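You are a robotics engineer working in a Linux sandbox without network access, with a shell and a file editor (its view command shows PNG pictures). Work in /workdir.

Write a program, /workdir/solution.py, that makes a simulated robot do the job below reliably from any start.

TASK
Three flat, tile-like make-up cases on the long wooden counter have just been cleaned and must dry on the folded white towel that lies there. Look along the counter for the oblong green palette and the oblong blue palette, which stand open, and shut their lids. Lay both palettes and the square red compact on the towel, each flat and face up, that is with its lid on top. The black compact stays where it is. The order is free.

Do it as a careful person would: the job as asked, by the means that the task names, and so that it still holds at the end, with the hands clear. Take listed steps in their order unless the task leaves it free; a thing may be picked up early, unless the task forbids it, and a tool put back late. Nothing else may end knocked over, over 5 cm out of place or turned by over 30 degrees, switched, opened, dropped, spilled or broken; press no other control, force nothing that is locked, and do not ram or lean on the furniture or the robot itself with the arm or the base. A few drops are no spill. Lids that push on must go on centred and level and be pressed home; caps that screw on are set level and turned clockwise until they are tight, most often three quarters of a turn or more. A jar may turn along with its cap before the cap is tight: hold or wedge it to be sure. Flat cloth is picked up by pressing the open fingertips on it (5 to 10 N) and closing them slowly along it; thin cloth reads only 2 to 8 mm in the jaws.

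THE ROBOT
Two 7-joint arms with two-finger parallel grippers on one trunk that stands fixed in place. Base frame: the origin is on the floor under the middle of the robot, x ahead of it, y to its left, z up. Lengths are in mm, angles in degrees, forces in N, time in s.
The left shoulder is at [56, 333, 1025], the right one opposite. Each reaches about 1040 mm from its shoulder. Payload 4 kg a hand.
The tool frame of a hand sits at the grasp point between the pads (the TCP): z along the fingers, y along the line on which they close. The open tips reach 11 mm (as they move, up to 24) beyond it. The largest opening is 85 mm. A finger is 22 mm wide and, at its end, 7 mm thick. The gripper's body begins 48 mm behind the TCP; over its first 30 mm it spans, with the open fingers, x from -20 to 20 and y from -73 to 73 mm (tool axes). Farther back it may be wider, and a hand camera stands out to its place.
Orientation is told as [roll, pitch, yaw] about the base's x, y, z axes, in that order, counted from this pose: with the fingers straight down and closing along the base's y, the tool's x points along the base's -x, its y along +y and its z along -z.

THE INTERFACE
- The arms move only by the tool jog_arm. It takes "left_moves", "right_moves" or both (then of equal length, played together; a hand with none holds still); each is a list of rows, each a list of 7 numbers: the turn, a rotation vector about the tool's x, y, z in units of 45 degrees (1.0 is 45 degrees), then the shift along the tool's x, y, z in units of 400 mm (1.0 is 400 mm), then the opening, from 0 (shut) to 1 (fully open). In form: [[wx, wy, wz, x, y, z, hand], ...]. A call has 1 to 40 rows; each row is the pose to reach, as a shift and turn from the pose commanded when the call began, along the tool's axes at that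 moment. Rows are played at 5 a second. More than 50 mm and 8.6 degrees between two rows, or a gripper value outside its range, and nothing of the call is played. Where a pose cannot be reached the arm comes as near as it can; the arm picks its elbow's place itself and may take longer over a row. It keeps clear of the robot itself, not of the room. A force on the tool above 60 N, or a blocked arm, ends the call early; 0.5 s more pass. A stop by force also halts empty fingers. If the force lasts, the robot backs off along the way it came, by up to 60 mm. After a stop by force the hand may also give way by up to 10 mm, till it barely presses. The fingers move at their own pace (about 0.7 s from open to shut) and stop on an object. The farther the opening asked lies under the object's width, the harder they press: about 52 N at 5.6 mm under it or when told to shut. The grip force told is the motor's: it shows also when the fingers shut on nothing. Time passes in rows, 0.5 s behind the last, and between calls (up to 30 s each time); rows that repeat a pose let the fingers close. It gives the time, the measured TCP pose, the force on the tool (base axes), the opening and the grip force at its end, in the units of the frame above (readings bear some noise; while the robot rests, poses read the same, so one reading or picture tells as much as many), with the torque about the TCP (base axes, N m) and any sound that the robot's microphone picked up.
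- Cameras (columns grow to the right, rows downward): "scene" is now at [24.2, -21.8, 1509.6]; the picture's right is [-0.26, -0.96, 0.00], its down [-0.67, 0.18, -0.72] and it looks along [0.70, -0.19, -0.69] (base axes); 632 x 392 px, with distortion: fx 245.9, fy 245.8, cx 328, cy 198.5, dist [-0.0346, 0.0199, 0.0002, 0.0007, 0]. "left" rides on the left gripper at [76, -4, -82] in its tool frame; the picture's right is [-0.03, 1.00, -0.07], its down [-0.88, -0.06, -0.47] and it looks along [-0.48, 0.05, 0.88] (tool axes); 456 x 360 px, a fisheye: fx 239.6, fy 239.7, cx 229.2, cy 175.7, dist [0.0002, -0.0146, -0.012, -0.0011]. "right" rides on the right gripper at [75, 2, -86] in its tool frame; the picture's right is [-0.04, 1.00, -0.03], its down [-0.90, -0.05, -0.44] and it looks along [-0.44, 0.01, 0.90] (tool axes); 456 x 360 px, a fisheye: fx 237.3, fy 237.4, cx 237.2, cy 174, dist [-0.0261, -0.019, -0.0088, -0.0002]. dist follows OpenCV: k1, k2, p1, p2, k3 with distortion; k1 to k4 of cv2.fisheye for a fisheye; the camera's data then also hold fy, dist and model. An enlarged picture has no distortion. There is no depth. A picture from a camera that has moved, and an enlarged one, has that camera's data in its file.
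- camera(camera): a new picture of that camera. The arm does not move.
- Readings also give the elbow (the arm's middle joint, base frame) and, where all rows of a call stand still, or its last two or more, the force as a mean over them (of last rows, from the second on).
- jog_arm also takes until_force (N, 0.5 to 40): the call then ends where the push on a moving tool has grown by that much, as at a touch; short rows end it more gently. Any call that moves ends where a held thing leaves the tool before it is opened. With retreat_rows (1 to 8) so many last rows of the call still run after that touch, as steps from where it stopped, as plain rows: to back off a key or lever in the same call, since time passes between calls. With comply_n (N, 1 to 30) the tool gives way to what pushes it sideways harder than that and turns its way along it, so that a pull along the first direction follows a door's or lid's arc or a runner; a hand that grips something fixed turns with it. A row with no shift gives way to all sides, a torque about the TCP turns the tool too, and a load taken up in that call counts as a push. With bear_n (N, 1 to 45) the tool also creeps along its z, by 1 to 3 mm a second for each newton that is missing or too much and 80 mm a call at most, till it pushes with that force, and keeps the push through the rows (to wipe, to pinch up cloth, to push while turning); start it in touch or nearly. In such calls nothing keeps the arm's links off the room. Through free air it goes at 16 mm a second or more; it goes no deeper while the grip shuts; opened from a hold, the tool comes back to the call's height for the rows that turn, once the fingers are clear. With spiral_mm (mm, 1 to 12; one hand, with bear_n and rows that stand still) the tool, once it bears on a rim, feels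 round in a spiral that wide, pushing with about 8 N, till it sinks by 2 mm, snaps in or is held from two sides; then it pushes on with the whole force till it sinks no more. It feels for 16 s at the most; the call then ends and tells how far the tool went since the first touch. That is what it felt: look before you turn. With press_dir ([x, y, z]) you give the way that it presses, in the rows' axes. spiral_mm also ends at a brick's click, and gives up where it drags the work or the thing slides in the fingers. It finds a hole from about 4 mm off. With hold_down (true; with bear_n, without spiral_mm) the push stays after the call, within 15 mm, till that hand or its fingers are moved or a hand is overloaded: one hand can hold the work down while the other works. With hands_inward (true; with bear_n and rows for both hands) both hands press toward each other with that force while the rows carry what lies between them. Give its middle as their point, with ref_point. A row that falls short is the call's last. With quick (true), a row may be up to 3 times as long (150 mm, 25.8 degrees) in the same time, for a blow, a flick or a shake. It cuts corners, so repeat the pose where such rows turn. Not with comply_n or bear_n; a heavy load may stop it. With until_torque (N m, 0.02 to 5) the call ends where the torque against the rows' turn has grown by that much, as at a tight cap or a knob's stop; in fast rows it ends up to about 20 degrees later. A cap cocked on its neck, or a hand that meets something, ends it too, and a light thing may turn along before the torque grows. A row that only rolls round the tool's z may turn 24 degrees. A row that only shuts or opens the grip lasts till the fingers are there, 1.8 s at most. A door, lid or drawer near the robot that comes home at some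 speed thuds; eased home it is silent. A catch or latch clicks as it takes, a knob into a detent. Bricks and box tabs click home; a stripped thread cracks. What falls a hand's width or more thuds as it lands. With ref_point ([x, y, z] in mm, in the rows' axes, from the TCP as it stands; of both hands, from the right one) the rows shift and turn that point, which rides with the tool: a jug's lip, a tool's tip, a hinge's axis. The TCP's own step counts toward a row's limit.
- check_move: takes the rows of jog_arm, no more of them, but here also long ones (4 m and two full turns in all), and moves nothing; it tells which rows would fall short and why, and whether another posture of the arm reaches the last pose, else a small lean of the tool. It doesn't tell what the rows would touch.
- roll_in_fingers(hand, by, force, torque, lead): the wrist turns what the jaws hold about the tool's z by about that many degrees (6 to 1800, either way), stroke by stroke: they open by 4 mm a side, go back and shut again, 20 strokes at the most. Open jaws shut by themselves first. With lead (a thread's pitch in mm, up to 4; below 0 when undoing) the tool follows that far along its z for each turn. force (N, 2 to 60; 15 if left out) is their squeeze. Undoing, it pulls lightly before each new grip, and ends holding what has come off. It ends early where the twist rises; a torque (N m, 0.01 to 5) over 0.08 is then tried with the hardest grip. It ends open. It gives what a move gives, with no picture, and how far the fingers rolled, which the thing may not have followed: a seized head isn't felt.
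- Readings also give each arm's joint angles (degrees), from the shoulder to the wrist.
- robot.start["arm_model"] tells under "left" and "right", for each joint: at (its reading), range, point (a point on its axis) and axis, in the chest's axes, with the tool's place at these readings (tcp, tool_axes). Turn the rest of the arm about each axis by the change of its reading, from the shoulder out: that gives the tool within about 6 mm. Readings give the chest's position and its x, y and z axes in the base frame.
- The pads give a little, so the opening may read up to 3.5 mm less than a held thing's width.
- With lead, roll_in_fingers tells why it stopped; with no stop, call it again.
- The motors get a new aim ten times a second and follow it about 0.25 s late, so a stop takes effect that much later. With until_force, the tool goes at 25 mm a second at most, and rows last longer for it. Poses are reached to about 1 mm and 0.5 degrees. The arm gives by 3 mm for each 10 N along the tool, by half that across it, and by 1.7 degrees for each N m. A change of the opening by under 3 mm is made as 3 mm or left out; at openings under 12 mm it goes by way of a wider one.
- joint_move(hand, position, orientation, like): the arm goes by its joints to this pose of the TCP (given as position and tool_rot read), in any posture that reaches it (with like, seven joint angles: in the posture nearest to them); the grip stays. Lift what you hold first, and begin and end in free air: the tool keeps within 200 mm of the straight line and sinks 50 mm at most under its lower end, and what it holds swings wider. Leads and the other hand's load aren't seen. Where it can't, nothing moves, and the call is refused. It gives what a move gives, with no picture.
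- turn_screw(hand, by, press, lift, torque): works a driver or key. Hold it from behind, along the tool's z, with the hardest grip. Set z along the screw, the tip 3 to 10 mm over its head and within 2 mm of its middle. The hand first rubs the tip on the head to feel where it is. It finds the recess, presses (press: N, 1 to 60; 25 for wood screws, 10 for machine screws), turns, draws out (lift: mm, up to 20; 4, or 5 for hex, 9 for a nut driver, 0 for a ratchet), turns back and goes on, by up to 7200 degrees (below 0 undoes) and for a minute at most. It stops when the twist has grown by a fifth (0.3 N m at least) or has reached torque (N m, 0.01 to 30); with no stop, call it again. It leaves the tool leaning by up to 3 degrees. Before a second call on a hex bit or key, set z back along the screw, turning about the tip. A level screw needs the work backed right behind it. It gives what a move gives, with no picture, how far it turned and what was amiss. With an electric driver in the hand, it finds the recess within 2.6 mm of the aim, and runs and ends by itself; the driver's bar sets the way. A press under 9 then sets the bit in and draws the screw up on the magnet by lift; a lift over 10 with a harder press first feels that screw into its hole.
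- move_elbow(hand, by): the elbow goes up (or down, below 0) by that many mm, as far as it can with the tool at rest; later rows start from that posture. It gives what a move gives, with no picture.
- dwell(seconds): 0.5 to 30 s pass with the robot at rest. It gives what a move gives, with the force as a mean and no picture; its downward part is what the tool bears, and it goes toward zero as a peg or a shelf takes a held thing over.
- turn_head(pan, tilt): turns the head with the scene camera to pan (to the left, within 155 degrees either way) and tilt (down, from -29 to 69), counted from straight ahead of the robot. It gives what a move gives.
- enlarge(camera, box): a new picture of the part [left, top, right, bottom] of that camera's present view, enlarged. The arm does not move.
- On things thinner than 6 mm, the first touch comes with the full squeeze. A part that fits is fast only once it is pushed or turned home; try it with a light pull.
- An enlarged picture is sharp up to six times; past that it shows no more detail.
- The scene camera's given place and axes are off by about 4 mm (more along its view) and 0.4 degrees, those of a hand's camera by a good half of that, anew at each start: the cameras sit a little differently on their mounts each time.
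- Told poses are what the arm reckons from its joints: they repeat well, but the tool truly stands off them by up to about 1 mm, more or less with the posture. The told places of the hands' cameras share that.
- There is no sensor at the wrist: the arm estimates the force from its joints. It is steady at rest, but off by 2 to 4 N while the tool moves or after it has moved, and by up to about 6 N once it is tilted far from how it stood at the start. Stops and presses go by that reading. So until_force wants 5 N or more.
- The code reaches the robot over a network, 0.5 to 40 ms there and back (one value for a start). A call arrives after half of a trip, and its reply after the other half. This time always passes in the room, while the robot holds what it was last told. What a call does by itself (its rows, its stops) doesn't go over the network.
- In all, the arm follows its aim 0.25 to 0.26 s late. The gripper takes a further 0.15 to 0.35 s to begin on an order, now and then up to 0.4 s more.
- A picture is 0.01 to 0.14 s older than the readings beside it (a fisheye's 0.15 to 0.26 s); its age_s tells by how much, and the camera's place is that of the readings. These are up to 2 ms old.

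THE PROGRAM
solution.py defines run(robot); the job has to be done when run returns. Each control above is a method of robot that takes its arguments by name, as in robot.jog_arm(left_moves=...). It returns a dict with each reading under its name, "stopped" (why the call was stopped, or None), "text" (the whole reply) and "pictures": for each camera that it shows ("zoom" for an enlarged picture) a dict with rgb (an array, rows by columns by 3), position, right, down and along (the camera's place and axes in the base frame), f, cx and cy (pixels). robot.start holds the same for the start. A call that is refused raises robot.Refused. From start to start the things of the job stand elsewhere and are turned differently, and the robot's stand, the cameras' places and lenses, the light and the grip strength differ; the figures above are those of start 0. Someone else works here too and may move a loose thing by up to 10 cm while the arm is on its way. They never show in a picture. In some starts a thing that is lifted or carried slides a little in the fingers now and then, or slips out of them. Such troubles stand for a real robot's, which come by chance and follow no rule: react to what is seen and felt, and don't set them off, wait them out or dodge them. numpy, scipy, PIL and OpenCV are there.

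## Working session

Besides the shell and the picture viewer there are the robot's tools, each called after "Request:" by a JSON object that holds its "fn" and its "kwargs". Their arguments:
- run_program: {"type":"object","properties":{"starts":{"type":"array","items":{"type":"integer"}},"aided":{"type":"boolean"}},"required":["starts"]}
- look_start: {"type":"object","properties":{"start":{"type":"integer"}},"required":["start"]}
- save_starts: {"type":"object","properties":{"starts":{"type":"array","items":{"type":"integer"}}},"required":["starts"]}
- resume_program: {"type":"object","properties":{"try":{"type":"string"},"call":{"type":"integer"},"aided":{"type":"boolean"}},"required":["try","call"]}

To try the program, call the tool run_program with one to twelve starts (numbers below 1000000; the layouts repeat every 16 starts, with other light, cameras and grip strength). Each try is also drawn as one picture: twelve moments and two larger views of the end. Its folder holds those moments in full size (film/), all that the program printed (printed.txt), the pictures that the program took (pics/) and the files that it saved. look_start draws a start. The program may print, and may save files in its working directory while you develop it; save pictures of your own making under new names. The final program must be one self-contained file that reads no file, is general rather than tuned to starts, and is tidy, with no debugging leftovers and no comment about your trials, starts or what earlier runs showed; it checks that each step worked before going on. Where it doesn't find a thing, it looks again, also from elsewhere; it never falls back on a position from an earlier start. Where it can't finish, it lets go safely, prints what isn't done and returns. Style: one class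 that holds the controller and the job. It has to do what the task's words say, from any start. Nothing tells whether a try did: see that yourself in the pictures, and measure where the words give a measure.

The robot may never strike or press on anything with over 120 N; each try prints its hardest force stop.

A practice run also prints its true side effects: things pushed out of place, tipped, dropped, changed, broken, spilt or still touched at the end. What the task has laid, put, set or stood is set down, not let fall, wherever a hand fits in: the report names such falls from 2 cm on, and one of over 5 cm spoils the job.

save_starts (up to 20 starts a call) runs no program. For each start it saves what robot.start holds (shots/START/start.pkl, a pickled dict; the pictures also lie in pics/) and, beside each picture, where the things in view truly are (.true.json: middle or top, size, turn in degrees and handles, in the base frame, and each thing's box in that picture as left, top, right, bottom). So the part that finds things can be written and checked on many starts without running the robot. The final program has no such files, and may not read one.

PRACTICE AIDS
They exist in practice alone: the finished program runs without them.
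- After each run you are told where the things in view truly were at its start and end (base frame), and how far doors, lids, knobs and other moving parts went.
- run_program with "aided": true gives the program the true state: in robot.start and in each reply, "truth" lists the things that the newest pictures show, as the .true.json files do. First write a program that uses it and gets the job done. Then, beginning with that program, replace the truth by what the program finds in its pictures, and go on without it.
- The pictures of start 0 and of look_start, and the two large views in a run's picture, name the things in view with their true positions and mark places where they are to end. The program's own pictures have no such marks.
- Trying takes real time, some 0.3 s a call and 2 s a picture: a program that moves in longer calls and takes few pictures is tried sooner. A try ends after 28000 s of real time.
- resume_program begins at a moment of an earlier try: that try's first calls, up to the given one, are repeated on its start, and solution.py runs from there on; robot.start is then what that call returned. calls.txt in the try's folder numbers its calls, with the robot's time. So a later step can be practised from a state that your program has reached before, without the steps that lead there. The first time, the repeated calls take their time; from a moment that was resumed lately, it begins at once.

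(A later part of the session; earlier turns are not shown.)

Request:
{"fn": "run_program", "kwargs": {"starts": [0,1,8,9,11,12], "aided": true}}

```text
start 0: the program ran to its end; ended at 400 s after 252 calls; force stops 0; side effects: none; picture: runs/011_start0/film.png
truly, at the start (base frame, mm): green eye shadow palette lid middle [583.0, 275.0, 877.0], turned to 104.2 degrees (shut 0.0, open 115.0); eye shadow palette middle [586.0, 238.0, 846.0], turned 4.0 degrees; folded bath towel middle [668.0, -128.0, 886.0]; blue eye shadow palette lid middle [694.0, 296.0, 879.0], turned to 92.9 degrees (shut 0.0, open 115.0); eye shadow palette middle [724.0, 307.0, 846.0], turned 110.0 degrees; powder compact middle [621.0, -479.0, 847.0], turned 97.0 degrees
truly, at the end (base frame, mm): green eye shadow palette lid middle [663.0, -130.0, 938.0], turned to -0.0 degrees (shut 0.0, open 115.0); eye shadow palette middle [663.0, -130.0, 932.0], turned -1.0 degrees; folded bath towel middle [668.0, -128.0, 886.0]; blue eye shadow palette lid middle [665.0, -25.0, 939.0], turned to -0.0 degrees (shut 0.0, open 115.0); eye shadow palette middle [665.0, -25.0, 933.0], turned 179.0 degrees; powder compact middle [659.0, -235.0, 932.0], turned 179.0 degrees
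truly, parts that move: green eye shadow palette lid turns from 0 (shut) to 115 (open) degrees: 104.2 at the start, -0 to 104.2 on the way, -0 at the end; blue eye shadow palette lid turns from 0 (shut) to 115 (open) degrees: 92.9 at the start, -0 to 92.9 on the way, -0 at the end; red powder compact lid turns from 0 (shut) to 115 (open) degrees: -0 at the start, -0 to -0 on the way, -0 at the end; black powder compact lid turns from 0 (shut) to 115 (open) degrees: -0 at the start, -0 to -0 on the way, -0 at the end; straightener arm turns from 9 (shut) to 0 (open) degrees: 9 at the start, 9 to 9 on the way, 9 at the end; grooming counter second top drawer slides from 0 (shut) to 480 (open) mm: 0 at the start, 0 to 0 on the way, 0 at the end; grooming counter third top drawer slides from 0 (shut) to 480 (open) mm: 0 at the start, 0 to 0 on the way, 0 at the end; nail lamp tray slides from 0 (shut) to 110 (open) mm: 0 at the start, 0 to 0 on the way, 0 at the end
green palette: it is not where it was
green palette: the fingers did not come to rest on the lid
green palette: it is not where it was
blue palette: it is not where it was
clock 399.9 calls 252 pics 53

start 1: the program ran to its end; ended at 317 s after 182 calls; force stops 0; side effects: none; picture: runs/011_start1/film.png
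truly, at the start (base frame, mm): green eye shadow palette lid middle [567.0, 140.0, 871.0], turned to 100.0 degrees (shut 0.0, open 115.0); eye shadow palette middle [572.0, 177.0, 837.0], turned 173.0 degrees; folded bath towel middle [658.0, -64.0, 877.0]; blue eye shadow palette lid middle [551.0, 471.0, 871.0], turned to 100.0 degrees (shut 0.0, open 115.0); eye shadow palette middle [589.0, 470.0, 837.0], turned 89.0 degrees; powder compact middle [724.0, -367.0, 837.0], turned 50.0 degrees; practice nail stand middle [767.0, 401.0, 847.0], turned 40.0 degrees; practice nail stand middle [762.0, 510.0, 847.0], turned 99.0 degrees; powder brush middle [789.0, 644.0, 912.0], turned 105.0 degrees; nail gel brush middle [804.0, 639.0, 901.0], turned 81.0 degrees; brush pot middle [792.0, 632.0, 876.0], turned 105.0 degrees; hairbrush middle [806.0, 205.0, 849.0], turned 94.0 degrees
truly, at the end (base frame, mm): green eye shadow palette lid middle [669.0, -63.0, 930.0], turned to -0.0 degrees (shut 0.0, open 115.0); eye shadow palette middle [669.0, -63.0, 923.0], turned -173.0 degrees; folded bath towel middle [658.0, -64.0, 876.0]; blue eye shadow palette lid middle [656.0, 41.0, 930.0], turned to -0.0 degrees (shut 0.0, open 115.0); eye shadow palette middle [656.0, 41.0, 923.0], turned 7.0 degrees; powder compact middle [682.0, -169.0, 923.0], turned -173.0 degrees
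truly, parts that move: green eye shadow palette lid turns from 0 (shut) to 115 (open) degrees: 100 at the start, -0 to 100 on the way, -0 at the end; blue eye shadow palette lid turns from 0 (shut) to 115 (open) degrees: 100 at the start, -0 to 100 on the way, -0 at the end; nail lamp long key slides from 0 (shut) to 3 (open) mm: -0 at the start, -0 to -0 on the way, -0 at the end; nail lamp short key slides from 0 (shut) to 3 (open) mm: -0 at the start, -0 to -0 on the way, -0 at the end; red powder compact lid turns from 0 (shut) to 115 (open) degrees: -0 at the start, -0 to -0 on the way, -0 at the end; black powder compact lid turns from 0 (shut) to 115 (open) degrees: -0 at the start, -0 to -0 on the way, -0 at the end; straightener arm turns from 9 (shut) to 0 (open) degrees: 9 at the start, 9 to 9 on the way, 9 at the end; roller set switch turns from 0 (shut) to 16 (open) degrees: -0 at the start, -0 to -0 on the way, -0 at the end
clock 316.6 calls 182 pics 40

start 8: the program ran to its end; ended at 327 s after 191 calls; force stops 0; side effects: compact was dropped, not set down; powder compact was let fall 8 cm into its place; picture: runs/011_start8/film.png
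truly, at the start (base frame, mm): green eye shadow palette lid middle [687.0, 199.0, 869.0], turned to 92.7 degrees (shut 0.0, open 115.0); eye shadow palette middle [687.0, 231.0, 837.0], turned 180.0 degrees; folded bath towel middle [668.0, -101.0, 877.0]; blue eye shadow palette lid middle [529.0, 449.0, 870.0], turned to 89.3 degrees (shut 0.0, open 115.0); eye shadow palette middle [558.0, 454.0, 837.0], turned 101.0 degrees; powder compact middle [599.0, -357.0, 838.0], turned -67.0 degrees; practice nail stand middle [818.0, 456.0, 847.0], turned 111.0 degrees
truly, at the end (base frame, mm): green eye shadow palette lid middle [659.0, -94.0, 928.0], turned to -0.0 degrees (shut 0.0, open 115.0); eye shadow palette middle [658.0, -95.0, 922.0], turned 178.0 degrees; folded bath towel middle [668.0, -101.0, 876.0]; blue eye shadow palette lid middle [661.0, 8.0, 929.0], turned to -0.0 degrees (shut 0.0, open 115.0); eye shadow palette middle [661.0, 8.0, 923.0], turned -1.0 degrees; powder compact middle [633.0, -197.0, 923.0], turned 178.0 degrees
truly, parts that move: green eye shadow palette lid turns from 0 (shut) to 115 (open) degrees: 92.7 at the start, -0 to 92.7 on the way, -0 at the end; blue eye shadow palette lid turns from 0 (shut) to 115 (open) degrees: 89.3 at the start, -0 to 89.4 on the way, -0 at the end; nail lamp long key slides from 0 (shut) to 3 (open) mm: -0 at the start, -0 to -0 on the way, -0 at the end; nail lamp short key slides from 0 (shut) to 3 (open) mm: -0 at the start, -0 to -0 on the way, -0 at the end; red powder compact lid turns from 0 (shut) to 115 (open) degrees: -0 at the start, -0 to -0 on the way, -0 at the end; black powder compact lid turns from 0 (shut) to 115 (open) degrees: -0 at the start, -0 to -0 on the way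, -0 at the end; straightener arm turns from 9 (shut) to 0 (open) degrees: 9 at the start, 9 to 9 on the way, 9 at the end; roller set switch turns from 0 (shut) to 16 (open) degrees: -0 at the start, -0 to -0 on the way, -0 at the end
blue palette: it is not where it was
clock 327.4 calls 191 pics 43

start 9: the program ran to its end; ended at 338 s after 205 calls; force stops 0; side effects: none; picture: runs/011_start9/film.png
truly, at the start (base frame, mm): green eye shadow palette lid middle [609.0, 216.0, 871.0], turned to 95.6 degrees (shut 0.0, open 115.0); eye shadow palette middle [574.0, 208.0, 836.0], turned -78.0 degrees; folded bath towel middle [688.0, -97.0, 876.0]; blue eye shadow palette lid middle [592.0, 313.0, 871.0], turned to 88.8 degrees (shut 0.0, open 115.0); eye shadow palette middle [580.0, 342.0, 836.0], turned -158.0 degrees; powder compact middle [730.0, -362.0, 837.0], turned 107.0 degrees; practice nail stand middle [812.0, 477.0, 846.0], turned 65.0 degrees; practice nail stand middle [826.0, 375.0, 846.0], turned 61.0 degrees
truly, at the end (base frame, mm): green eye shadow palette lid middle [671.0, -97.0, 928.0], turned to -0.0 degrees (shut 0.0, open 115.0); eye shadow palette middle [671.0, -97.0, 921.0], turned 3.0 degrees; folded bath towel middle [688.0, -97.0, 875.0]; blue eye shadow palette lid middle [665.0, 7.0, 928.0], turned to -0.0 degrees (shut 0.0, open 115.0); eye shadow palette middle [665.0, 7.0, 921.0], turned -177.0 degrees; powder compact middle [677.0, -200.0, 922.0], turned -177.0 degrees
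truly, parts that move: green eye shadow palette lid turns from 0 (shut) to 115 (open) degrees: 95.6 at the start, -0 to 95.8 on the way, -0 at the end; blue eye shadow palette lid turns from 0 (shut) to 115 (open) degrees: 88.8 at the start, -0 to 89.4 on the way, -0 at the end; nail lamp long key slides from 0 (shut) to 3 (open) mm: -0 at the start, -0 to -0 on the way, -0 at the end; nail lamp short key slides from 0 (shut) to 3 (open) mm: -0 at the start, -0 to -0 on the way, -0 at the end; red powder compact lid turns from 0 (shut) to 115 (open) degrees: -0 at the start, -0 to -0 on the way, -0 at the end; black powder compact lid turns from 0 (shut) to 115 (open) degrees: -0 at the start, -0 to -0 on the way, -0 at the end; straightener arm turns from 9 (shut) to 0 (open) degrees: 9 at the start, 9 to 9 on the way, 9 at the end; grooming counter third top drawer slides from 0 (shut) to 480 (open) mm: 0 at the start, 0 to 0 on the way, 0 at the end
green palette: it is not where it was
clock 338.1 calls 205 pics 44

start 11: the program ran to its end; ended at 357 s after 210 calls; force stops 0; side effects: none; picture: runs/011_start11/film.png
truly, at the start (base frame, mm): green eye shadow palette lid middle [638.0, 169.0, 874.0], turned to 106.8 degrees (shut 0.0, open 115.0); eye shadow palette middle [641.0, 128.0, 841.0], turned 4.0 degrees; folded bath towel middle [665.0, -119.0, 881.0]; blue eye shadow palette lid middle [547.0, 513.0, 874.0], turned to 103.8 degrees (shut 0.0, open 115.0); eye shadow palette middle [586.0, 523.0, 841.0], turned 105.0 degrees; powder compact middle [625.0, -405.0, 841.0], turned -5.0 degrees; practice nail stand middle [828.0, 449.0, 851.0], turned 30.0 degrees; practice nail stand middle [828.0, 349.0, 851.0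], turned 106.0 degrees
truly, at the end (base frame, mm): green eye shadow palette lid middle [656.0, -121.0, 934.0], turned to -0.0 degrees (shut 0.0, open 115.0); eye shadow palette middle [656.0, -121.0, 927.0], turned 0.0 degrees; folded bath towel middle [665.0, -119.0, 880.0]; blue eye shadow palette lid middle [656.0, -18.0, 934.0], turned to -0.0 degrees (shut 0.0, open 115.0); eye shadow palette middle [656.0, -18.0, 927.0], turned 0.0 degrees; powder compact middle [656.0, -225.0, 927.0], turned -180.0 degrees
truly, parts that move: green eye shadow palette lid turns from 0 (shut) to 115 (open) degrees: 106.8 at the start, -0 to 106.8 on the way, -0 at the end; blue eye shadow palette lid turns from 0 (shut) to 115 (open) degrees: 103.8 at the start, -0 to 103.8 on the way, -0 at the end; red powder compact lid turns from 0 (shut) to 115 (open) degrees: -0 at the start, -0 to -0 on the way, -0 at the end; black powder compact lid turns from 0 (shut) to 115 (open) degrees: -0 at the start, -0 to -0 on the way, -0 at the end; straightener arm turns from 9 (shut) to 0 (open) degrees: 9 at the start, 9 to 9 on the way, 9 at the end; roller set switch turns from 0 (shut) to 16 (open) degrees: -0 at the start, -0 to -0 on the way, -0 at the end; grooming counter third top drawer slides from 0 (shut) to 480 (open) mm: 0 at the start, 0 to 0 on the way, 0 at the end; grooming counter second top drawer slides from 0 (shut) to 480 (open) mm: 0 at the start, 0 to 0 on the way, 0 at the end
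blue palette: the fingers did not come to rest on the lid
clock 356.9 calls 210 pics 45

start 12: the program ran to its end; ended at 387 s after 234 calls; force stops 0; side effects: none; picture: runs/011_start12/film.png
truly, at the start (base frame, mm): green eye shadow palette lid middle [600.0, 383.0, 873.0], turned to 105.5 degrees (shut 0.0, open 115.0); eye shadow palette middle [636.0, 360.0, 838.0], turned 57.0 degrees; folded bath towel middle [632.0, 16.0, 878.0]; blue eye shadow palette lid middle [440.0, 550.0, 872.0], turned to 110.4 degrees (shut 0.0, open 115.0); eye shadow palette middle [485.0, 540.0, 838.0], turned 78.0 degrees; powder compact middle [592.0, -425.0, 838.0], turned -128.0 degrees
truly, at the end (base frame, mm): green eye shadow palette lid middle [642.0, 16.0, 931.0], turned to -0.0 degrees (shut 0.0, open 115.0); eye shadow palette middle [642.0, 17.0, 923.0], turned 0.0 degrees; folded bath towel middle [632.0, 16.0, 877.0]; blue eye shadow palette lid middle [641.0, 121.0, 931.0], turned to -0.0 degrees (shut 0.0, open 115.0); eye shadow palette middle [641.0, 122.0, 924.0], turned 0.0 degrees; powder compact middle [643.0, -89.0, 923.0], turned 1.0 degrees
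truly, parts that move: green eye shadow palette lid turns from 0 (shut) to 115 (open) degrees: 105.5 at the start, -0 to 105.5 on the way, -0 at the end; blue eye shadow palette lid turns from 0 (shut) to 115 (open) degrees: 110.4 at the start, -0 to 110.4 on the way, -0 at the end; nail lamp short key slides from 0 (shut) to 3 (open) mm: -0 at the start, -0 to -0 on the way, -0 at the end; red powder compact lid turns from 0 (shut) to 115 (open) degrees: -0 at the start, -0 to -0 on the way, -0 at the end; black powder compact lid turns from 0 (shut) to 115 (open) degrees: -0 at the start, -0 to -0 on the way, -0 at the end; ultrasonic cleaner lid turns from 0 (shut) to 105 (open) degrees: -0 at the start, -0 to -0 on the way, -0 at the end; grooming counter second top drawer slides from 0 (shut) to 480 (open) mm: 0 at the start, 0 to 0 on the way, 0 at the end; nail lamp tray slides from 0 (shut) to 110 (open) mm: 0 at the start, 0 to 0 on the way, 0 at the end
green palette: the hand did not arrive (stopped in row 10 (left hand): the held thing left the tool; the commanded pose is now the measured one)
clock 386.9 calls 234 pics 52
```

```bash
cd /workdir && ls dev runs && wc -l dev/*.py && cat dev/p1_geometry.py
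```

```text
dev:
bad.py
build.sh
calib.py
col.py
ed.py
lg.sh
lib.py
maps.py
old
p1_geometry.py
p2_vision.py
p3_job.py
p4_dev.py
probe_base.py
refit.py
show.py
sight.py
t1.py

runs:
003_start1
004_start0
005_start3
005_start4
006_start0
006_start1
006_start2
006_start3
006_start4
006_start5
006_start6
006_start7
007_start2
008_start3
009_start3
010_start0
010_start1
010_start14
010_start2
010_start4
010_start5
010_start6
010_start7
011_start0
011_start1
011_start11
011_start12
011_start8
011_start9
   19 dev/bad.py
   19 dev/calib.py
   32 dev/col.py
   17 dev/ed.py
   34 dev/lib.py
   12 dev/maps.py
  332 dev/p1_geometry.py
  358 dev/p2_vision.py
  645 dev/p3_job.py
   91 dev/p4_dev.py
   76 dev/probe_base.py
   26 dev/refit.py
    7 dev/show.py
   13 dev/sight.py
   50 dev/t1.py
 1731 total
"""Shut the green and blue palettes and lay them and the red compact on the towel.

The head camera finds the things and the hand cameras measure them, by fitting
box models to their outlines. A palette slides away if its lid is merely pushed,
so the lid is pinched and swung half way down before it is pressed home.
Lengths are in mm, angles in degrees, forces in N; places are in the base frame.
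"""
from collections import namedtuple
from functools import partial
from itertools import product

import cv2
import numpy as np
from scipy import ndimage
from scipy.spatial.transform import Rotation

# A case or the towel: middle of its underside, heading of its length, size, and
# lid angle. The hinge runs along the length, on the left of that heading.
Thing = namedtuple("Thing", "name x y z yaw length width height lid")
Box = namedtuple("Box", "centre axes half")
Pose = namedtuple("Pose", "position axes")
Arm = namedtuple("Arm", "shoulder upper fore hand")
# A pinhole picture with balanced colours; hidden marks where the robot is in the way.
View = namedtuple("View", "origin axes f centre rgb hidden")

UP = np.array([0.0, 0.0, 1.0])
FINGERS_DOWN = np.diag([-1.0, 1.0, -1.0])
SIDES = {"left": 1, "right": -1}
GREEN, BLUE, RED, TOWEL = "green palette", "blue palette", "red compact", "towel"
CASES = (GREEN, BLUE, RED)

# Rough length, width and height (of a case: without its lid) that fits start from.
SIZES = {GREEN: (110, 60, 8), BLUE: (110, 60, 8), RED: (68, 68, 9), TOWEL: (370, 250, 87)}
# Hue, hue tolerance and full saturation in log-chroma space.
HUES = {GREEN: (195, 30, 0.22), BLUE: (112, 42, 0.25), RED: (22, 12, 0.6)}
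WOOD = np.array([190.0, 140.0, 105.0], np.float32)
WHITE = 235.0
LID_THICKNESS = 5.0
TAB_LENGTH = 5.0

FULL_OPENING = 85.0
FINGER_BREADTH = 22.0
FINGER_THICKNESS = 7.5
PINCH_OPENING = 28.0
PINCH_DEPTH = 16.0    # how far the fingertips reach over the edge of a lid
PUSH_INSET = 10.0     # how far from its front edge a lid is pushed
STAND_OFF = 50.0      # from this far off the hand takes its last look and goes straight in
HOVER_HEIGHT = 225.0  # of an empty hand above the counter

CORNERS = np.array(list(product((-1.0, 1.0), repeat=3)))
SURFACE = np.array(list(product(np.linspace(-1, 1, 7), np.linspace(-1, 1, 5), (-1.0, 1.0))))
# Weights that turn the eight corners of a solid into a lattice of points within it.
LATTICE = np.array([np.prod(1 + CORNERS * point, axis=1) / 8
                    for point in product(np.linspace(-1, 1, 4), repeat=3)])


# ---------------------------------------------------------------- geometry

def wrap(angle, period=360):
    return (angle + period / 2) % period - period / 2


def sin(angle):
    return np.sin(np.radians(angle))


def cos(angle):
    return np.cos(np.radians(angle))


def acos(value):
    return np.degrees(np.arccos(np.clip(value, -1, 1)))


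def bearing(vector):
    return np.degrees(np.arctan2(vector[1], vector[0]))


def unit(vector):
    return vector / max(np.linalg.norm(vector), 1e-9)


def about_x(angle):
    c, s = cos(angle), sin(angle)
    return np.array([[1, 0, 0], [0, c, -s], [0, s, c]])


def about_y(angle):
    c, s = cos(angle), sin(angle)
    return np.array([[c, 0, s], [0, 1, 0], [-s, 0, c]])


def about_z(angle):
    c, s = cos(angle), sin(angle)
    return np.array([[c, -s, 0], [s, c, 0], [0, 0, 1]])


def ramp(value, zero_at, one_at):
    return np.clip((value - zero_at) / (one_at - zero_at), 0, 1)


def grid(*ranges):
    return np.stack(np.meshgrid(*ranges, indexing="ij"), axis=-1)


def rough_thing(name, place):
    return Thing(name, *place, 0, *SIZES[name], 0)


def foot(thing):
    return np.array([thing.x, thing.y, thing.z])


def shifted(thing, shift, turn=0):
    x, y, z = foot(thing) + shift
    return thing._replace(x=x, y=y, z=z, yaw=thing.yaw + turn)


def apart(first, second):
    return np.hypot(first.x - second.x, first.y - second.y)


def stages(start, end, count):
    """A case at even steps of its way from one state to another."""
    return [Thing(start.name, *values) for values in np.linspace(start[1:], end[1:], count + 1)[1:]]


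def lid_frame(case):
    """Middle of the hinge; x runs along it, the lid lies along -y, z is its outside."""
    axes = about_z(case.yaw)
    hinge = foot(case) + axes @ [0, case.width / 2, case.height]
    return Pose(hinge, axes @ about_x(-case.lid))


def boxes(thing):
    """The body of a thing and, for a case, its lid."""
    half = np.array([thing.length, thing.width, thing.height]) / 2
    parts = [Box(foot(thing) + UP * half[2], about_z(thing.yaw), half)]
    if thing.name != TOWEL:
        hinge, axes = lid_frame(thing)
        half = np.array([half[0], half[1], LID_THICKNESS / 2])
        parts.append(Box(hinge + axes @ [0, -half[1], half[2]], axes, half))
    return parts


def box_points(box, local=CORNERS):
    return box.centre + (local * box.half) @ box.axes.T


def box_distance(box, points):
    """Distance of points from a box, negative inside it."""
    beyond = np.abs((points - box.centre) @ box.axes) - box.half
    return np.linalg.norm(np.maximum(beyond, 0), axis=-1) + np.minimum(beyond.max(axis=-1), 0)


def inset(thing, points):
    """How far points lie within the edges of a thing, seen from above."""
    local = np.abs((points - foot(thing)) @ about_z(thing.yaw))
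    return np.minimum(thing.length / 2 - local[..., 0], thing.width / 2 - local[..., 1])


# ------------------------------------------------------------ arm and hand

def arm_of(start, hand):
    model = start["arm_model"][hand]
    shoulder, elbow, wrist = np.array(model["point"], float)[[1, 3, 5]]
    lengths = np.linalg.norm([elbow - shoulder, wrist - elbow, model["tcp"] - wrist], axis=1)
    return Arm(start["chest position"] + shoulder @ np.array(start["chest axes"]), *lengths)


def tool_pose(readings, hand):
    turn = Rotation.from_euler("xyz", readings[hand + "_tool_rot"], degrees=True)
    return Pose(np.array(readings[hand + "_position"], float), turn.as_matrix() @ FINGERS_DOWN)


def hand_axes(heading, lean=0):
    """Fingers down and the camera toward heading; with lean the fingers point that way too."""
    return about_z(heading + 180) @ FINGERS_DOWN @ about_y(lean)


def backed_off(pose, distance):
    return Pose(pose.position - distance * pose.axes[:, 2], pose.axes)


def raised(pose, height):
    return Pose(pose.position + height * UP, pose.axes)


def tilt_and_twist(arm, pose):
    """The hand's tilt (a rotation vector), and its camera's turn from facing away from the shoulder."""
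    tilt = unit(np.cross(-UP, pose.axes[:, 2])) * acos(-pose.axes[2, 2])
    camera_side = Rotation.from_rotvec(-np.radians(tilt)).apply(pose.axes[:, 0])
    return tilt, wrap(bearing(camera_side) - bearing(pose.position - arm.shoulder))


def between(arm, start, end, step):
    """Poses at most step mm apart from start to end; the wrist never turns past its stop."""
    def coordinates(pose):
        tilt, twist = tilt_and_twist(arm, pose)
        return np.r_[pose.position, tilt, twist + bearing(pose.position - arm.shoulder)]

    first, last = coordinates(start), coordinates(end)
    shift, turn = np.linalg.norm((last - first)[:3]), np.linalg.norm((last - first)[3:])
    count = int(max(shift / step, turn / min(step / 2, 6))) + 1
    return [Pose(row[:3], Rotation.from_rotvec(np.radians(row[3:6])).as_matrix() @ hand_axes(row[6]))
            for row in np.linspace(first, last, count + 1)[1:]]


def posture(arm, pose):
    """With the elbow up: the arm's spare length, the wrist's bend, and how much of that is downward."""
    line = backed_off(pose, arm.hand).position - arm.shoulder
    span, along = np.linalg.norm(line), unit(line)
    across = unit(UP - along * along[2])
    dip = acos((arm.fore ** 2 + span ** 2 - arm.upper ** 2) / (2 * arm.fore * span))
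    forearm, below = along * cos(dip) - across * sin(dip), -along * sin(dip) - across * cos(dip)
    return arm.upper + arm.fore - span, acos(forearm @ pose.axes[:, 2]), 90 - acos(below @ pose.axes[:, 2])


def overreach(arm, pose):
    """By about how many mm a pose overstretches the arm or overbends its wrist."""
    spare, bend, _ = posture(arm, pose)
    return max(20 - spare, 4 * (bend - 109), 0)


def strain(arm, pose):
    """The cost of a pose that is out of reach, or in which the wrist is nearly straight or wound up."""
    twist = abs(tilt_and_twist(arm, pose)[1])
    return (10 * overreach(arm, pose) + crowding(posture(arm, pose)[2] - 6, 18)
            + 0.1 * max(twist - 70, 0) + 10 * max(twist - 140, 0))


def within_reach(arm, pose):
    """A pose in free air, drawn toward the shoulder as far as need be."""
    inward = unit((arm.shoulder - pose.position) * [1, 1, 0])
    nearer = [Pose(pose.position + distance * inward, pose.axes) for distance in range(0, 400, 5)]
    return next((other for other in nearer if overreach(arm, other) == 0), nearer[-1])


def tip_reach(opening):
    """How far the fingertips, which swing on an arc, stand beyond the TCP."""
    return np.sqrt(57.5 ** 2 - (opening / 2 - 5.7) ** 2) - 33


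def low_tip(opening):
    """The point, in the tool's frame, between the tips' edges that are lowest when the hand leans."""
    return np.array([-FINGER_BREADTH / 2, 0, tip_reach(opening)])


def tip_height(pose, opening):
    return (pose.position + pose.axes @ low_tip(opening))[2]


def hand_solids(pose, opening):
    """Points that fill the convex pieces of a hand; the last two are its camera and wrist."""
    tip, pad = tip_reach(opening), opening / 2
    # Cuts through a finger from tip to palm: z, half breadth, inner y, outer y.
    cuts = [(tip, 11, pad, pad + 8), (tip - 36, 12, pad, pad + 14), (tip - 47, 19, pad, pad + 31),
            (tip - 68, 20, pad / 2, pad / 2 + 49), (tip - 90, 20, 0, pad / 6 + 63)]
    solids = [[(x * breadth, side * y, z) for z, breadth, *ys in pair for y in ys for x in (-1, 1)]
              for side in (-1, 1) for pair in zip(cuts, cuts[1:])]
    solids += [list(product(*bounds)) for bounds in (
        ((-20, 20), (-43, 43), (-78, -48)), ((-38, 38), (-43, 43), (-150, -70)),
        ((55, 100), (-20, 20), (-150, -68)), ((-48, 82), (-48, 48), (-260, -150)))]
    return pose.position + LATTICE @ np.array(solids) @ pose.axes.T


def hover_pose(arm, place, level):
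    """The pose from which the hand's camera looks down on a place."""
    axes = hand_axes(bearing(place - arm.shoulder), 20)
    sight = axes @ [0.1, 0, 1]
    height = max(level + HOVER_HEIGHT - place[2], 0.75 * HOVER_HEIGHT)
    return within_reach(arm, Pose(place + sight * height / sight[2], axes))


def pinch_pose(case, side, lean, offset):
    """The fingertips on both faces of the lid, offset from the middle of its edge."""
    hinge, lid = lid_frame(case)
    axes = lid @ [[side, 0, 0], [0, 0, 1], [0, -side, 0]] @ about_y(lean)
    tips = hinge + lid @ [offset, PINCH_DEPTH - case.width, LID_THICKNESS / 2]
    return backed_off(Pose(tips, axes), tip_reach(LID_THICKNESS))


def straightened(case, angle):
    """A case whose lid has been turned forward by jaws that keep its edge in place."""
    slide = (case.width - PINCH_DEPTH / 3) * (cos(case.lid - angle) - cos(case.lid))
    return shifted(case, about_z(case.yaw) @ [0, slide, 0])._replace(lid=case.lid - angle)


def push_pose(case, turn, lean, inward=PUSH_INSET):
    """The front edge of the shut fingertips on the lid, inward from the lid's front edge."""
    hinge, lid = lid_frame(case)
    axes = hand_axes(case.yaw + turn, lean)
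    contact = hinge + lid @ [0, inward - case.width, LID_THICKNESS]
    tips = contact + about_z(case.yaw) @ [0, FINGER_THICKNESS, 0]
    return Pose(tips - axes @ (low_tip(0) * [lean > 0, 1, 1]), axes)


def drag_pose(case, turn, lean):
    """Both fingertips on the middle of a shut case."""
    axes = hand_axes(case.yaw + turn, lean)
    return Pose(foot(case) + (case.height + LID_THICKNESS) * UP - axes @ low_tip(PINCH_OPENING), axes)


def grasp_opening(case):
    return min(case.width + 24, FULL_OPENING)


def grasp_pose(case, turn, lean, offset):
    """The open fingertips on the ground at both sides of a shut case, offset from its middle."""
    axes = hand_axes(case.yaw + turn, lean)
    tips = foot(case) + about_z(case.yaw) @ offset - about_z(case.yaw + turn) @ [0.4 * FINGER_BREADTH, 0, 0]
    return Pose(tips - axes @ low_tip(grasp_opening(case)), axes)


def crowding(clearance, wanted):
    """The cost of having less clearance than wanted: 100 at a touch."""
    return 100 * max(1 - clearance / wanted, 0) ** 2


def cheapest(options, further_costs):
    """The best of (cost, option) pairs, once all of further_costs(option) are added."""
    best = (np.inf, None)
    for total, option in sorted(options, key=lambda pair: pair[0]):
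        if total >= best[0]:
            break
        for cost in further_costs(option):
            total += cost
            if total >= best[0]:
                break
        else:
            best = (total, option)
    return best
```

```bash
cd /workdir && cat dev/p2_vision.py
```

```text
# ------------------------------------------------------------------ vision

def camera_axes(picture):
    return np.array([picture["right"], picture["down"], picture["along"]], float).T


def make_view(picture):
    """A view from an enlarged picture, balanced on the wood or else on the towel."""
    rgb = cv2.GaussianBlur(np.asarray(picture["rgb"], np.float32), (0, 0), 0.8)
    red, blue = chroma(rgb)
    wood = (red > 0.05) & (red < 0.65) & (blue < 0.02) & (red - blue > 0.3) & (rgb[..., 1] > 40)
    if wood.mean() > 0.15:
        rgb *= WOOD / np.median(rgb[wood], axis=0)
    else:
        rgb *= WHITE / (np.percentile(rgb, 70, axis=(0, 1)) + 1)
    return View(np.array(picture["position"], float), camera_axes(picture), picture["f"],
                np.array([picture["cx"], picture["cy"]]), rgb, np.zeros(rgb.shape[:2], bool))


def project(view, points):
    local = (points - view.origin) @ view.axes
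    return local[..., :2] / np.maximum(local[..., 2:], 1.0) * view.f + view.centre


def depth(view, points):
    return (points - view.origin) @ view.axes[:, 2]


def on_plane(view, pixels, z):
    """Where the rays through pixels meet the level plane at height z."""
    slopes = (np.asarray(pixels, float) - view.centre) / view.f
    rays = slopes @ view.axes[:, :2].T + view.axes[:, 2]
    return view.origin + rays * (z - view.origin[2]) / np.minimum(rays[..., 2:], -1e-3)


def pixels_per_mm(view, point):
    return view.f / max(depth(view, point), 30.0)


def pixel_grid(view):
    rows, columns = view.hidden.shape
    return grid(np.arange(rows), np.arange(columns))[..., ::-1]


def sample(image, pixels, outside=np.nan, order=1):
    return ndimage.map_coordinates(np.asarray(image, np.float32), [pixels[..., 1], pixels[..., 0]],
                                   order=order, cval=outside)


def visible(view, image):
    """An image with NaN wherever the robot is in the way."""
    return np.where(view.hidden, np.nan, image).astype(np.float32)


def paint(image, pixels, value=1):
    """Fill the convex hull of some pixels."""
    hull = cv2.convexHull(np.round(np.clip(pixels, -1e4, 1e4) * 8).astype(np.int32))
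    cv2.fillConvexPoly(image, hull, value, shift=3)


def cover(view, solids):
    """The pixels that convex solids, each given as points, cover."""
    mask = np.zeros(view.hidden.shape, np.uint8)
    for points in solids:
        ahead = points[depth(view, points) > 20]
        if len(ahead):
            paint(mask, project(view, ahead))
    return mask > 0


def silhouette(view, shape, margin=0.0):
    return cover(view, [box_points(box._replace(half=box.half + margin), SURFACE) for box in shape])


def chroma(rgb):
    logs = np.log(rgb + 10)
    return logs[..., 0] - logs[..., 1], logs[..., 2] - logs[..., 1]


def likeness(view, name):
    """How well each pixel matches the colour of a thing, from 0 to 1."""
    red, blue = chroma(view.rgb)
    saturation, brightness = np.hypot(red, blue), view.rgb.mean(axis=-1)
    if name == TOWEL:
        return visible(view, ramp(saturation, 0.32, 0.2) * ramp(brightness, 30, 70))
    hue, tolerance, full = HUES[name]
    off_hue = np.abs(wrap(bearing((red, blue)) - hue))
    return visible(view, ramp(off_hue, tolerance + 12, tolerance) * ramp(saturation, full / 2, full)
                   * ramp(brightness, 190, 130))


def bare_wood(view):
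    red, blue = chroma(view.rgb)
    return ((red > 0.15) & (red < 0.55) & (blue > -0.56) & (blue < -0.14) & (red + blue > -0.19)
            & (view.rgb[..., 1] > 18))


def darkness(view):
    return ramp(np.log(view.rgb[..., :2].mean(axis=-1) + 5), np.log(170), np.log(40))


def edge_image(view, colour):
    """An image that steps down from a case to its surroundings."""
    foreign = np.minimum(0.6 * darkness(view) + 0.6 * ~bare_wood(view), 1)
    return (0.25 * colour + 0.75 * np.maximum(colour, foreign)).astype(np.float32)


def outline(view, shape):
    """Samples of the outline of some boxes: for each, box coordinates and outward pixel normals."""
    covered = silhouette(view, shape).astype(np.float32)
    spacing = np.median(shape[0].half) / 10
    samples = []
    for box in shape:
        eye = (view.origin - box.centre) @ box.axes / box.half
        points, normals = [np.zeros((0, 3))], [np.zeros((0, 2))]
        for along, first, second in product(range(3), (-1, 1), (-1, 1)):
            i, j = (along + 1) % 3, (along + 2) % 3
            count = int(2 * box.half[along] / spacing) - 2
            if count < 2 or (eye[i] * first > 1) == (eye[j] * second > 1):
                continue
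            local = np.zeros((count, 3))
            local[:, along] = np.linspace(-0.88, 0.88, count)
            local[:, i], local[:, j] = first, second
            pixels = project(view, box_points(box, local))
            normal = unit(pixels[-1] - pixels[0])[::-1] * [1, -1]
            normal *= np.sign(normal @ (pixels[0] - project(view, box.centre)))
            outer = sample(covered, pixels + 3 * normal, outside=0, order=0) == 0
            points.append(local[outer])
            normals.append(np.tile(normal, (outer.sum(), 1)))
        samples.append((np.vstack(points), np.vstack(normals)))
    return samples


def outline_pixels(view, shape, samples):
    return project(view, np.vstack([box_points(box, local) for box, (local, _) in zip(shape, samples)]))


def find_edges(view, image, shape, reach):
    """Seek an edge up to reach mm to either side of the outline of some boxes.

    Returns the outline samples, their normals, each edge's offset in pixels and
    its strength (NaN where the outline can't be seen).
    """
    samples = outline(view, shape)
    normals = np.vstack([normal for _, normal in samples])
    span = max(round(reach * pixels_per_mm(view, shape[0].centre)), 2)
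    steps = np.arange(-span - 2, span + 2.1, 0.5)
    lines = outline_pixels(view, shape, samples)[:, None] + steps[:, None] * normals[:, None]
    profiles = sample(image, lines)
    drops = profiles[:, :-8] - profiles[:, 8:]
    sharpness = drops + profiles[:, 3:-5] - profiles[:, 5:-3]
    steps = steps[4:-4]
    best = np.argmax(np.nan_to_num(sharpness) * (1 - 0.3 * (steps / span) ** 2), axis=1)
    strength = drops[np.arange(len(best)), best]
    strength[np.isnan(drops[:, len(steps) // 2])] = np.nan
    return samples, normals, steps[best], strength


def fit_outline(view, image, shape_for, spreads, reaches):
    """The changes, of about the size of spreads, with which shape_for(changes) lies on edges."""
    steps = np.diag(np.array(spreads, float))
    change = np.zeros(len(steps))
    for reach in reaches:
        shape = shape_for(change @ steps)
        samples, normals, offsets, strength = find_edges(view, image, shape, reach)
        pixels = outline_pixels(view, shape, samples)
        nudged = [outline_pixels(view, shape_for(change @ steps + step / 100), samples) for step in steps]
        slopes = 100 * ((nudged - pixels) * normals).sum(axis=-1).T
        noise = max(0.3 * reach * pixels_per_mm(view, shape[0].centre), 0.8)
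        update = np.zeros(len(steps))
        for _ in range(6):
            misfit = (offsets - slopes @ update) / noise
            weights = ramp(np.nan_to_num(strength), 0.08, 0.4) / (1 + misfit ** 2) / (2 * noise) ** 2
            weighted = slopes.T * weights
            update = np.linalg.solve(weighted @ slopes + np.eye(len(steps)), weighted @ offsets - change)
        change += update
    return change @ steps


def refine(view, image, guess, spreads, reaches):
    """Fit the fields of a thing that are named in spreads; a case keeps its proportions."""
    def varied(changes):
        thing = guess._replace(**{field: getattr(guess, field) + change
                                  for field, change in zip(spreads, changes)})
        scale = 1 if guess.name == TOWEL else thing.width / guess.width
        return thing._replace(length=thing.length * scale, height=thing.height * scale)

    return varied(fit_outline(view, image, lambda changes: boxes(varied(changes)),
                              list(spreads.values()), reaches))


def support(view, image, thing, reach):
    """The share of a thing's visible outline that lies on edges; less if little is visible."""
    strength = find_edges(view, image, boxes(thing), reach)[3]
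    seen = ~np.isnan(strength)
    return ramp(strength[seen], 0.08, 0.3).mean() * ramp(seen.mean(), 0.1, 0.35) if seen.any() else 0.0


def explained(view, colour, thing):
    """The share of its colour in and around a thing that lies within its outline."""
    inside, around = (np.nansum(colour[silhouette(view, boxes(thing), margin)]) for margin in (2, 35))
    return inside / (around + 10)


def template(view, thing, corner, scale, size):
    """Masks of where a thing shows its own colour, and where its pans or mirror."""
    labels = np.zeros((size, size), np.uint8)
    parts = list(zip(boxes(thing), (1, -1)))
    hinge, lid = lid_frame(thing)
    if (view.origin - hinge) @ lid[:, 2] < 0:
        parts.reverse()
    for box, inside in parts:
        paint(labels, (project(view, box_points(box)) - corner) * scale, 1)
        if thing.lid > 0 and inside * (view.origin - box.centre) @ box.axes[:, 2] > box.half[2]:
            lining = CORNERS * [0.88, 0.78, 0] + [0, 0, inside]
            paint(labels, (project(view, box_points(box, lining)) - corner) * scale, 2)
    return (labels == 1).astype(np.float32), (labels == 2).astype(np.float32)


def match_shapes(view, colour, guesses, slack):
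    """Slide guesses, all at one place, up to slack mm over a colour map: (score, thing) each."""
    first = guesses[0]
    cell = first.width / 40
    scale = 1 / (cell * pixels_per_mm(view, foot(first)))
    size, border = int(2.2 * first.length / cell), int(slack / cell)
    middle = project(view, foot(first))
    corner = middle - size / 2 / scale
    steps = np.arange(-border, size + border) / scale
    patch = sample(colour, grid(steps, steps)[..., ::-1] + corner)
    on_body, on_lining = np.nan_to_num(patch - 0.3), np.nan_to_num(0.5 * patch - 0.02)
    matches = []
    for guess in guesses:
        body, lining = template(view, guess, corner, scale, size)
        scores = (cv2.matchTemplate(on_body, body, cv2.TM_CCORR)
                  + cv2.matchTemplate(on_lining, lining, cv2.TM_CCORR))
        _, score, _, at = cv2.minMaxLoc(scores)
        place = on_plane(view, middle + (np.array(at) - border) / scale, guess.z)
        matches.append((score * cell ** 2 / (first.length * first.width), shifted(guess, place - foot(guess))))
    return sorted(matches, reverse=True)


def plainness(view, case):
    """1 if the top of a case is plain like a lid, 0 if it changes from pan to pan."""
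    local = grid(np.linspace(-0.44, 0.44, 24) * case.length, np.linspace(-0.32, 0.32, 9) * case.width,
                 [case.height + LID_THICKNESS])[:, :, 0]
    grey = sample(visible(view, view.rgb.mean(axis=-1)), project(view, foot(case) + local @ about_z(case.yaw).T))
    steps = np.abs(np.diff(np.log(np.sort(grey, axis=1)[:, 2] + 20)))
    return ramp(np.nansum(np.maximum(steps - 0.06, 0)), 1.1, 0.5)


def track_case(view, colour, image, guess, doubt=10):
    """A case fitted near a guess, with a rating from 0 to 1 of how well the picture agrees."""
    spreads = {"x": doubt, "y": doubt, "yaw": doubt, "width": doubt / 5, "lid": doubt if guess.lid else 0}
    case = refine(view, image, guess, spreads, (7, 5, 3, 2))
    dark = view.rgb[silhouette(view, boxes(case))].mean(axis=-1) < 100
    likely = ramp(abs(case.width / SIZES[case.name][1] - 1), 0.25, 0.15) * ramp(dark.sum() / (dark.size + 1), 0, 0.25)
    likely *= 12 < case.lid < 125 if case.lid else plainness(view, case)
    return likely * support(view, image, case, 1.5) * explained(view, colour, case), case


def fit_case(view, rough):
    """The best (rating, case) near a rough place, whatever its heading and lid angle."""
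    colour = likeness(view, rough.name)
    image = edge_image(view, colour)
    guesses = [rough]
    for lid, keep in ((0, 2), (30, 2), (50, 3), (70, 2), (90, 3), (110, 3)):
        shapes = [rough._replace(yaw=yaw, lid=lid) for yaw in range(0, 360 if lid else 180, 12)]
        guesses += [guess for _, guess in match_shapes(view, colour, shapes, 55)[:keep]]
    fits = [track_case(view, colour, image, guess) for guess in guesses]
    best = max(fit for fit in fits if fit[1].lid)[1]
    fits += [track_case(view, colour, image, best._replace(lid=best.lid + turn)) for turn in (-20, -10, 10, 20)]
    return max(fits, key=lambda fit: fit[0] * (1 if fit[1].lid else 1.1))


def turned_to_tab(view, case):
    """A shut case with the heading that puts its front at the side where the gold tab shows."""
    def gold_at_front(other):
        local = grid(np.arange(-6, 7), np.arange(-4, 2) - other.width / 2, [other.height + LID_THICKNESS])
        return np.nansum(sample(gold, project(view, foot(other) + local @ about_z(other.yaw).T)))

    red, blue = chroma(view.rgb)
    gold = visible(view, ramp(-blue - red, 0.1, 0.4) * ramp(-blue, 0.2, 0.4))
    turns = (0, 90, 180, 270) if case.name == RED else (0, 180)
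    return max((shifted(case, 0, turn) for turn in turns), key=gold_at_front)


def colour_spots(view, name, places, count):
    """The places (one for each pixel, NaN if ruled out) with the most of a thing's colour around."""
    colour = np.nan_to_num(likeness(view, name)) * np.isfinite(places[..., 0])
    if colour.sum() < 10:
        return []
    length, width, _ = SIZES[name]
    window = max(int(width * pixels_per_mm(view, np.nanmedian(places, axis=(0, 1)))), 3)
    density = cv2.blur(cv2.blur(colour, (window, window)), (window, window)) * np.isfinite(places[..., 0])
    spots = []
    while len(spots) < count and density.max() > 0.008:
        spots.append(places[np.unravel_index(density.argmax(), density.shape)])
        density[np.linalg.norm(places - spots[-1], axis=-1) < 1.1 * length] = 0
    return spots


def fit_towel(view, rough, measure):
    """The best (rating, towel) near a rough place; with measure its size is fitted too."""
    colour = likeness(view, TOWEL)
    shapes = [rough._replace(yaw=yaw) for yaw in range(0, 180, 6)]
    spreads = {"x": 20, "y": 20, "yaw": 8, **({"length": 15, "width": 10, "height": 2} if measure else {})}
    fits = [refine(view, colour, guess, spreads, (25, 15, 10, 8))
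            for guess in (rough, match_shapes(view, colour, shapes, 150)[0][1])]
    return max((support(view, colour, towel, 8) * explained(view, colour, towel), towel) for towel in fits)


def mount_error(views, tool, opening):
    """How far, in the tool's axes, a hand's camera sits from its told place.

    The views show its own fingertips before different backgrounds; tool is the pose of the last.
    """
    half = np.array([FINGER_BREADTH, FINGER_THICKNESS, 20]) / 2
    centres = np.array([[0, side * (opening / 2 + half[1]), tip_reach(opening) - half[2]] for side in (-1, 1)])

    def fingertips(error):
        return [Box(tool.position + tool.axes @ (centre - error), tool.axes, half) for centre in centres]

    image = ramp(np.max([view.rgb[..., 0] for view in views], axis=0), 190, 50)
    return fit_outline(views[-1], image, fingertips, (2.5, 2.5, 2.5), (6, 4, 2, 1))


def plane_height(first, second, heights):
    """The height at which the wood grain of two views coincides, and how well it does."""
    def grain(view):
        grey = np.log(view.rgb.mean(axis=-1) + 10)
        detail = np.clip(grey - cv2.GaussianBlur(grey, (0, 0), 4), -0.1, 0.1)
        return visible(view, np.where(bare_wood(view), detail, np.nan))

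    here, there = grain(first)[::3, ::3], grain(second)
    pixels, here = pixel_grid(first)[::3, ::3][~np.isnan(here)], here[~np.isnan(here)]
    scores = []
    for z in heights:
        other = sample(there, project(second, on_plane(first, pixels, z)))
        both = ~np.isnan(other)
        scores.append(np.corrcoef(here[both], other[both])[0, 1] if both.sum() > 500 else 0)
    return heights[int(np.argmax(scores))], max(scores)


def front_edge(view, z):
    """Two points (x, y) of the counter's front edge, from a view down onto it, and how clear it is."""
    xs = view.origin[0] + np.arange(-330, 0, 2.0)
    ys = view.origin[1] + np.arange(-300, 300, 5.0)
    wood = visible(view, bare_wood(view))
    lines = []
    for slope in np.arange(-0.35, 0.35, 0.005):
        places = grid(xs, ys, [z])[:, :, 0]
        places[..., 0] += slope * (ys - view.origin[1])
        strip = sample(wood, project(view, places))
        rise = np.nansum(strip[4:] - strip[:-4], axis=1) + np.nansum(strip[3:-1] - strip[1:-3], axis=1)
        lines.append((rise.max() / (2 * len(ys)), places[rise.argmax() + 2, [30, -30], :2].tolist()))
    return max(lines)[::-1]
```

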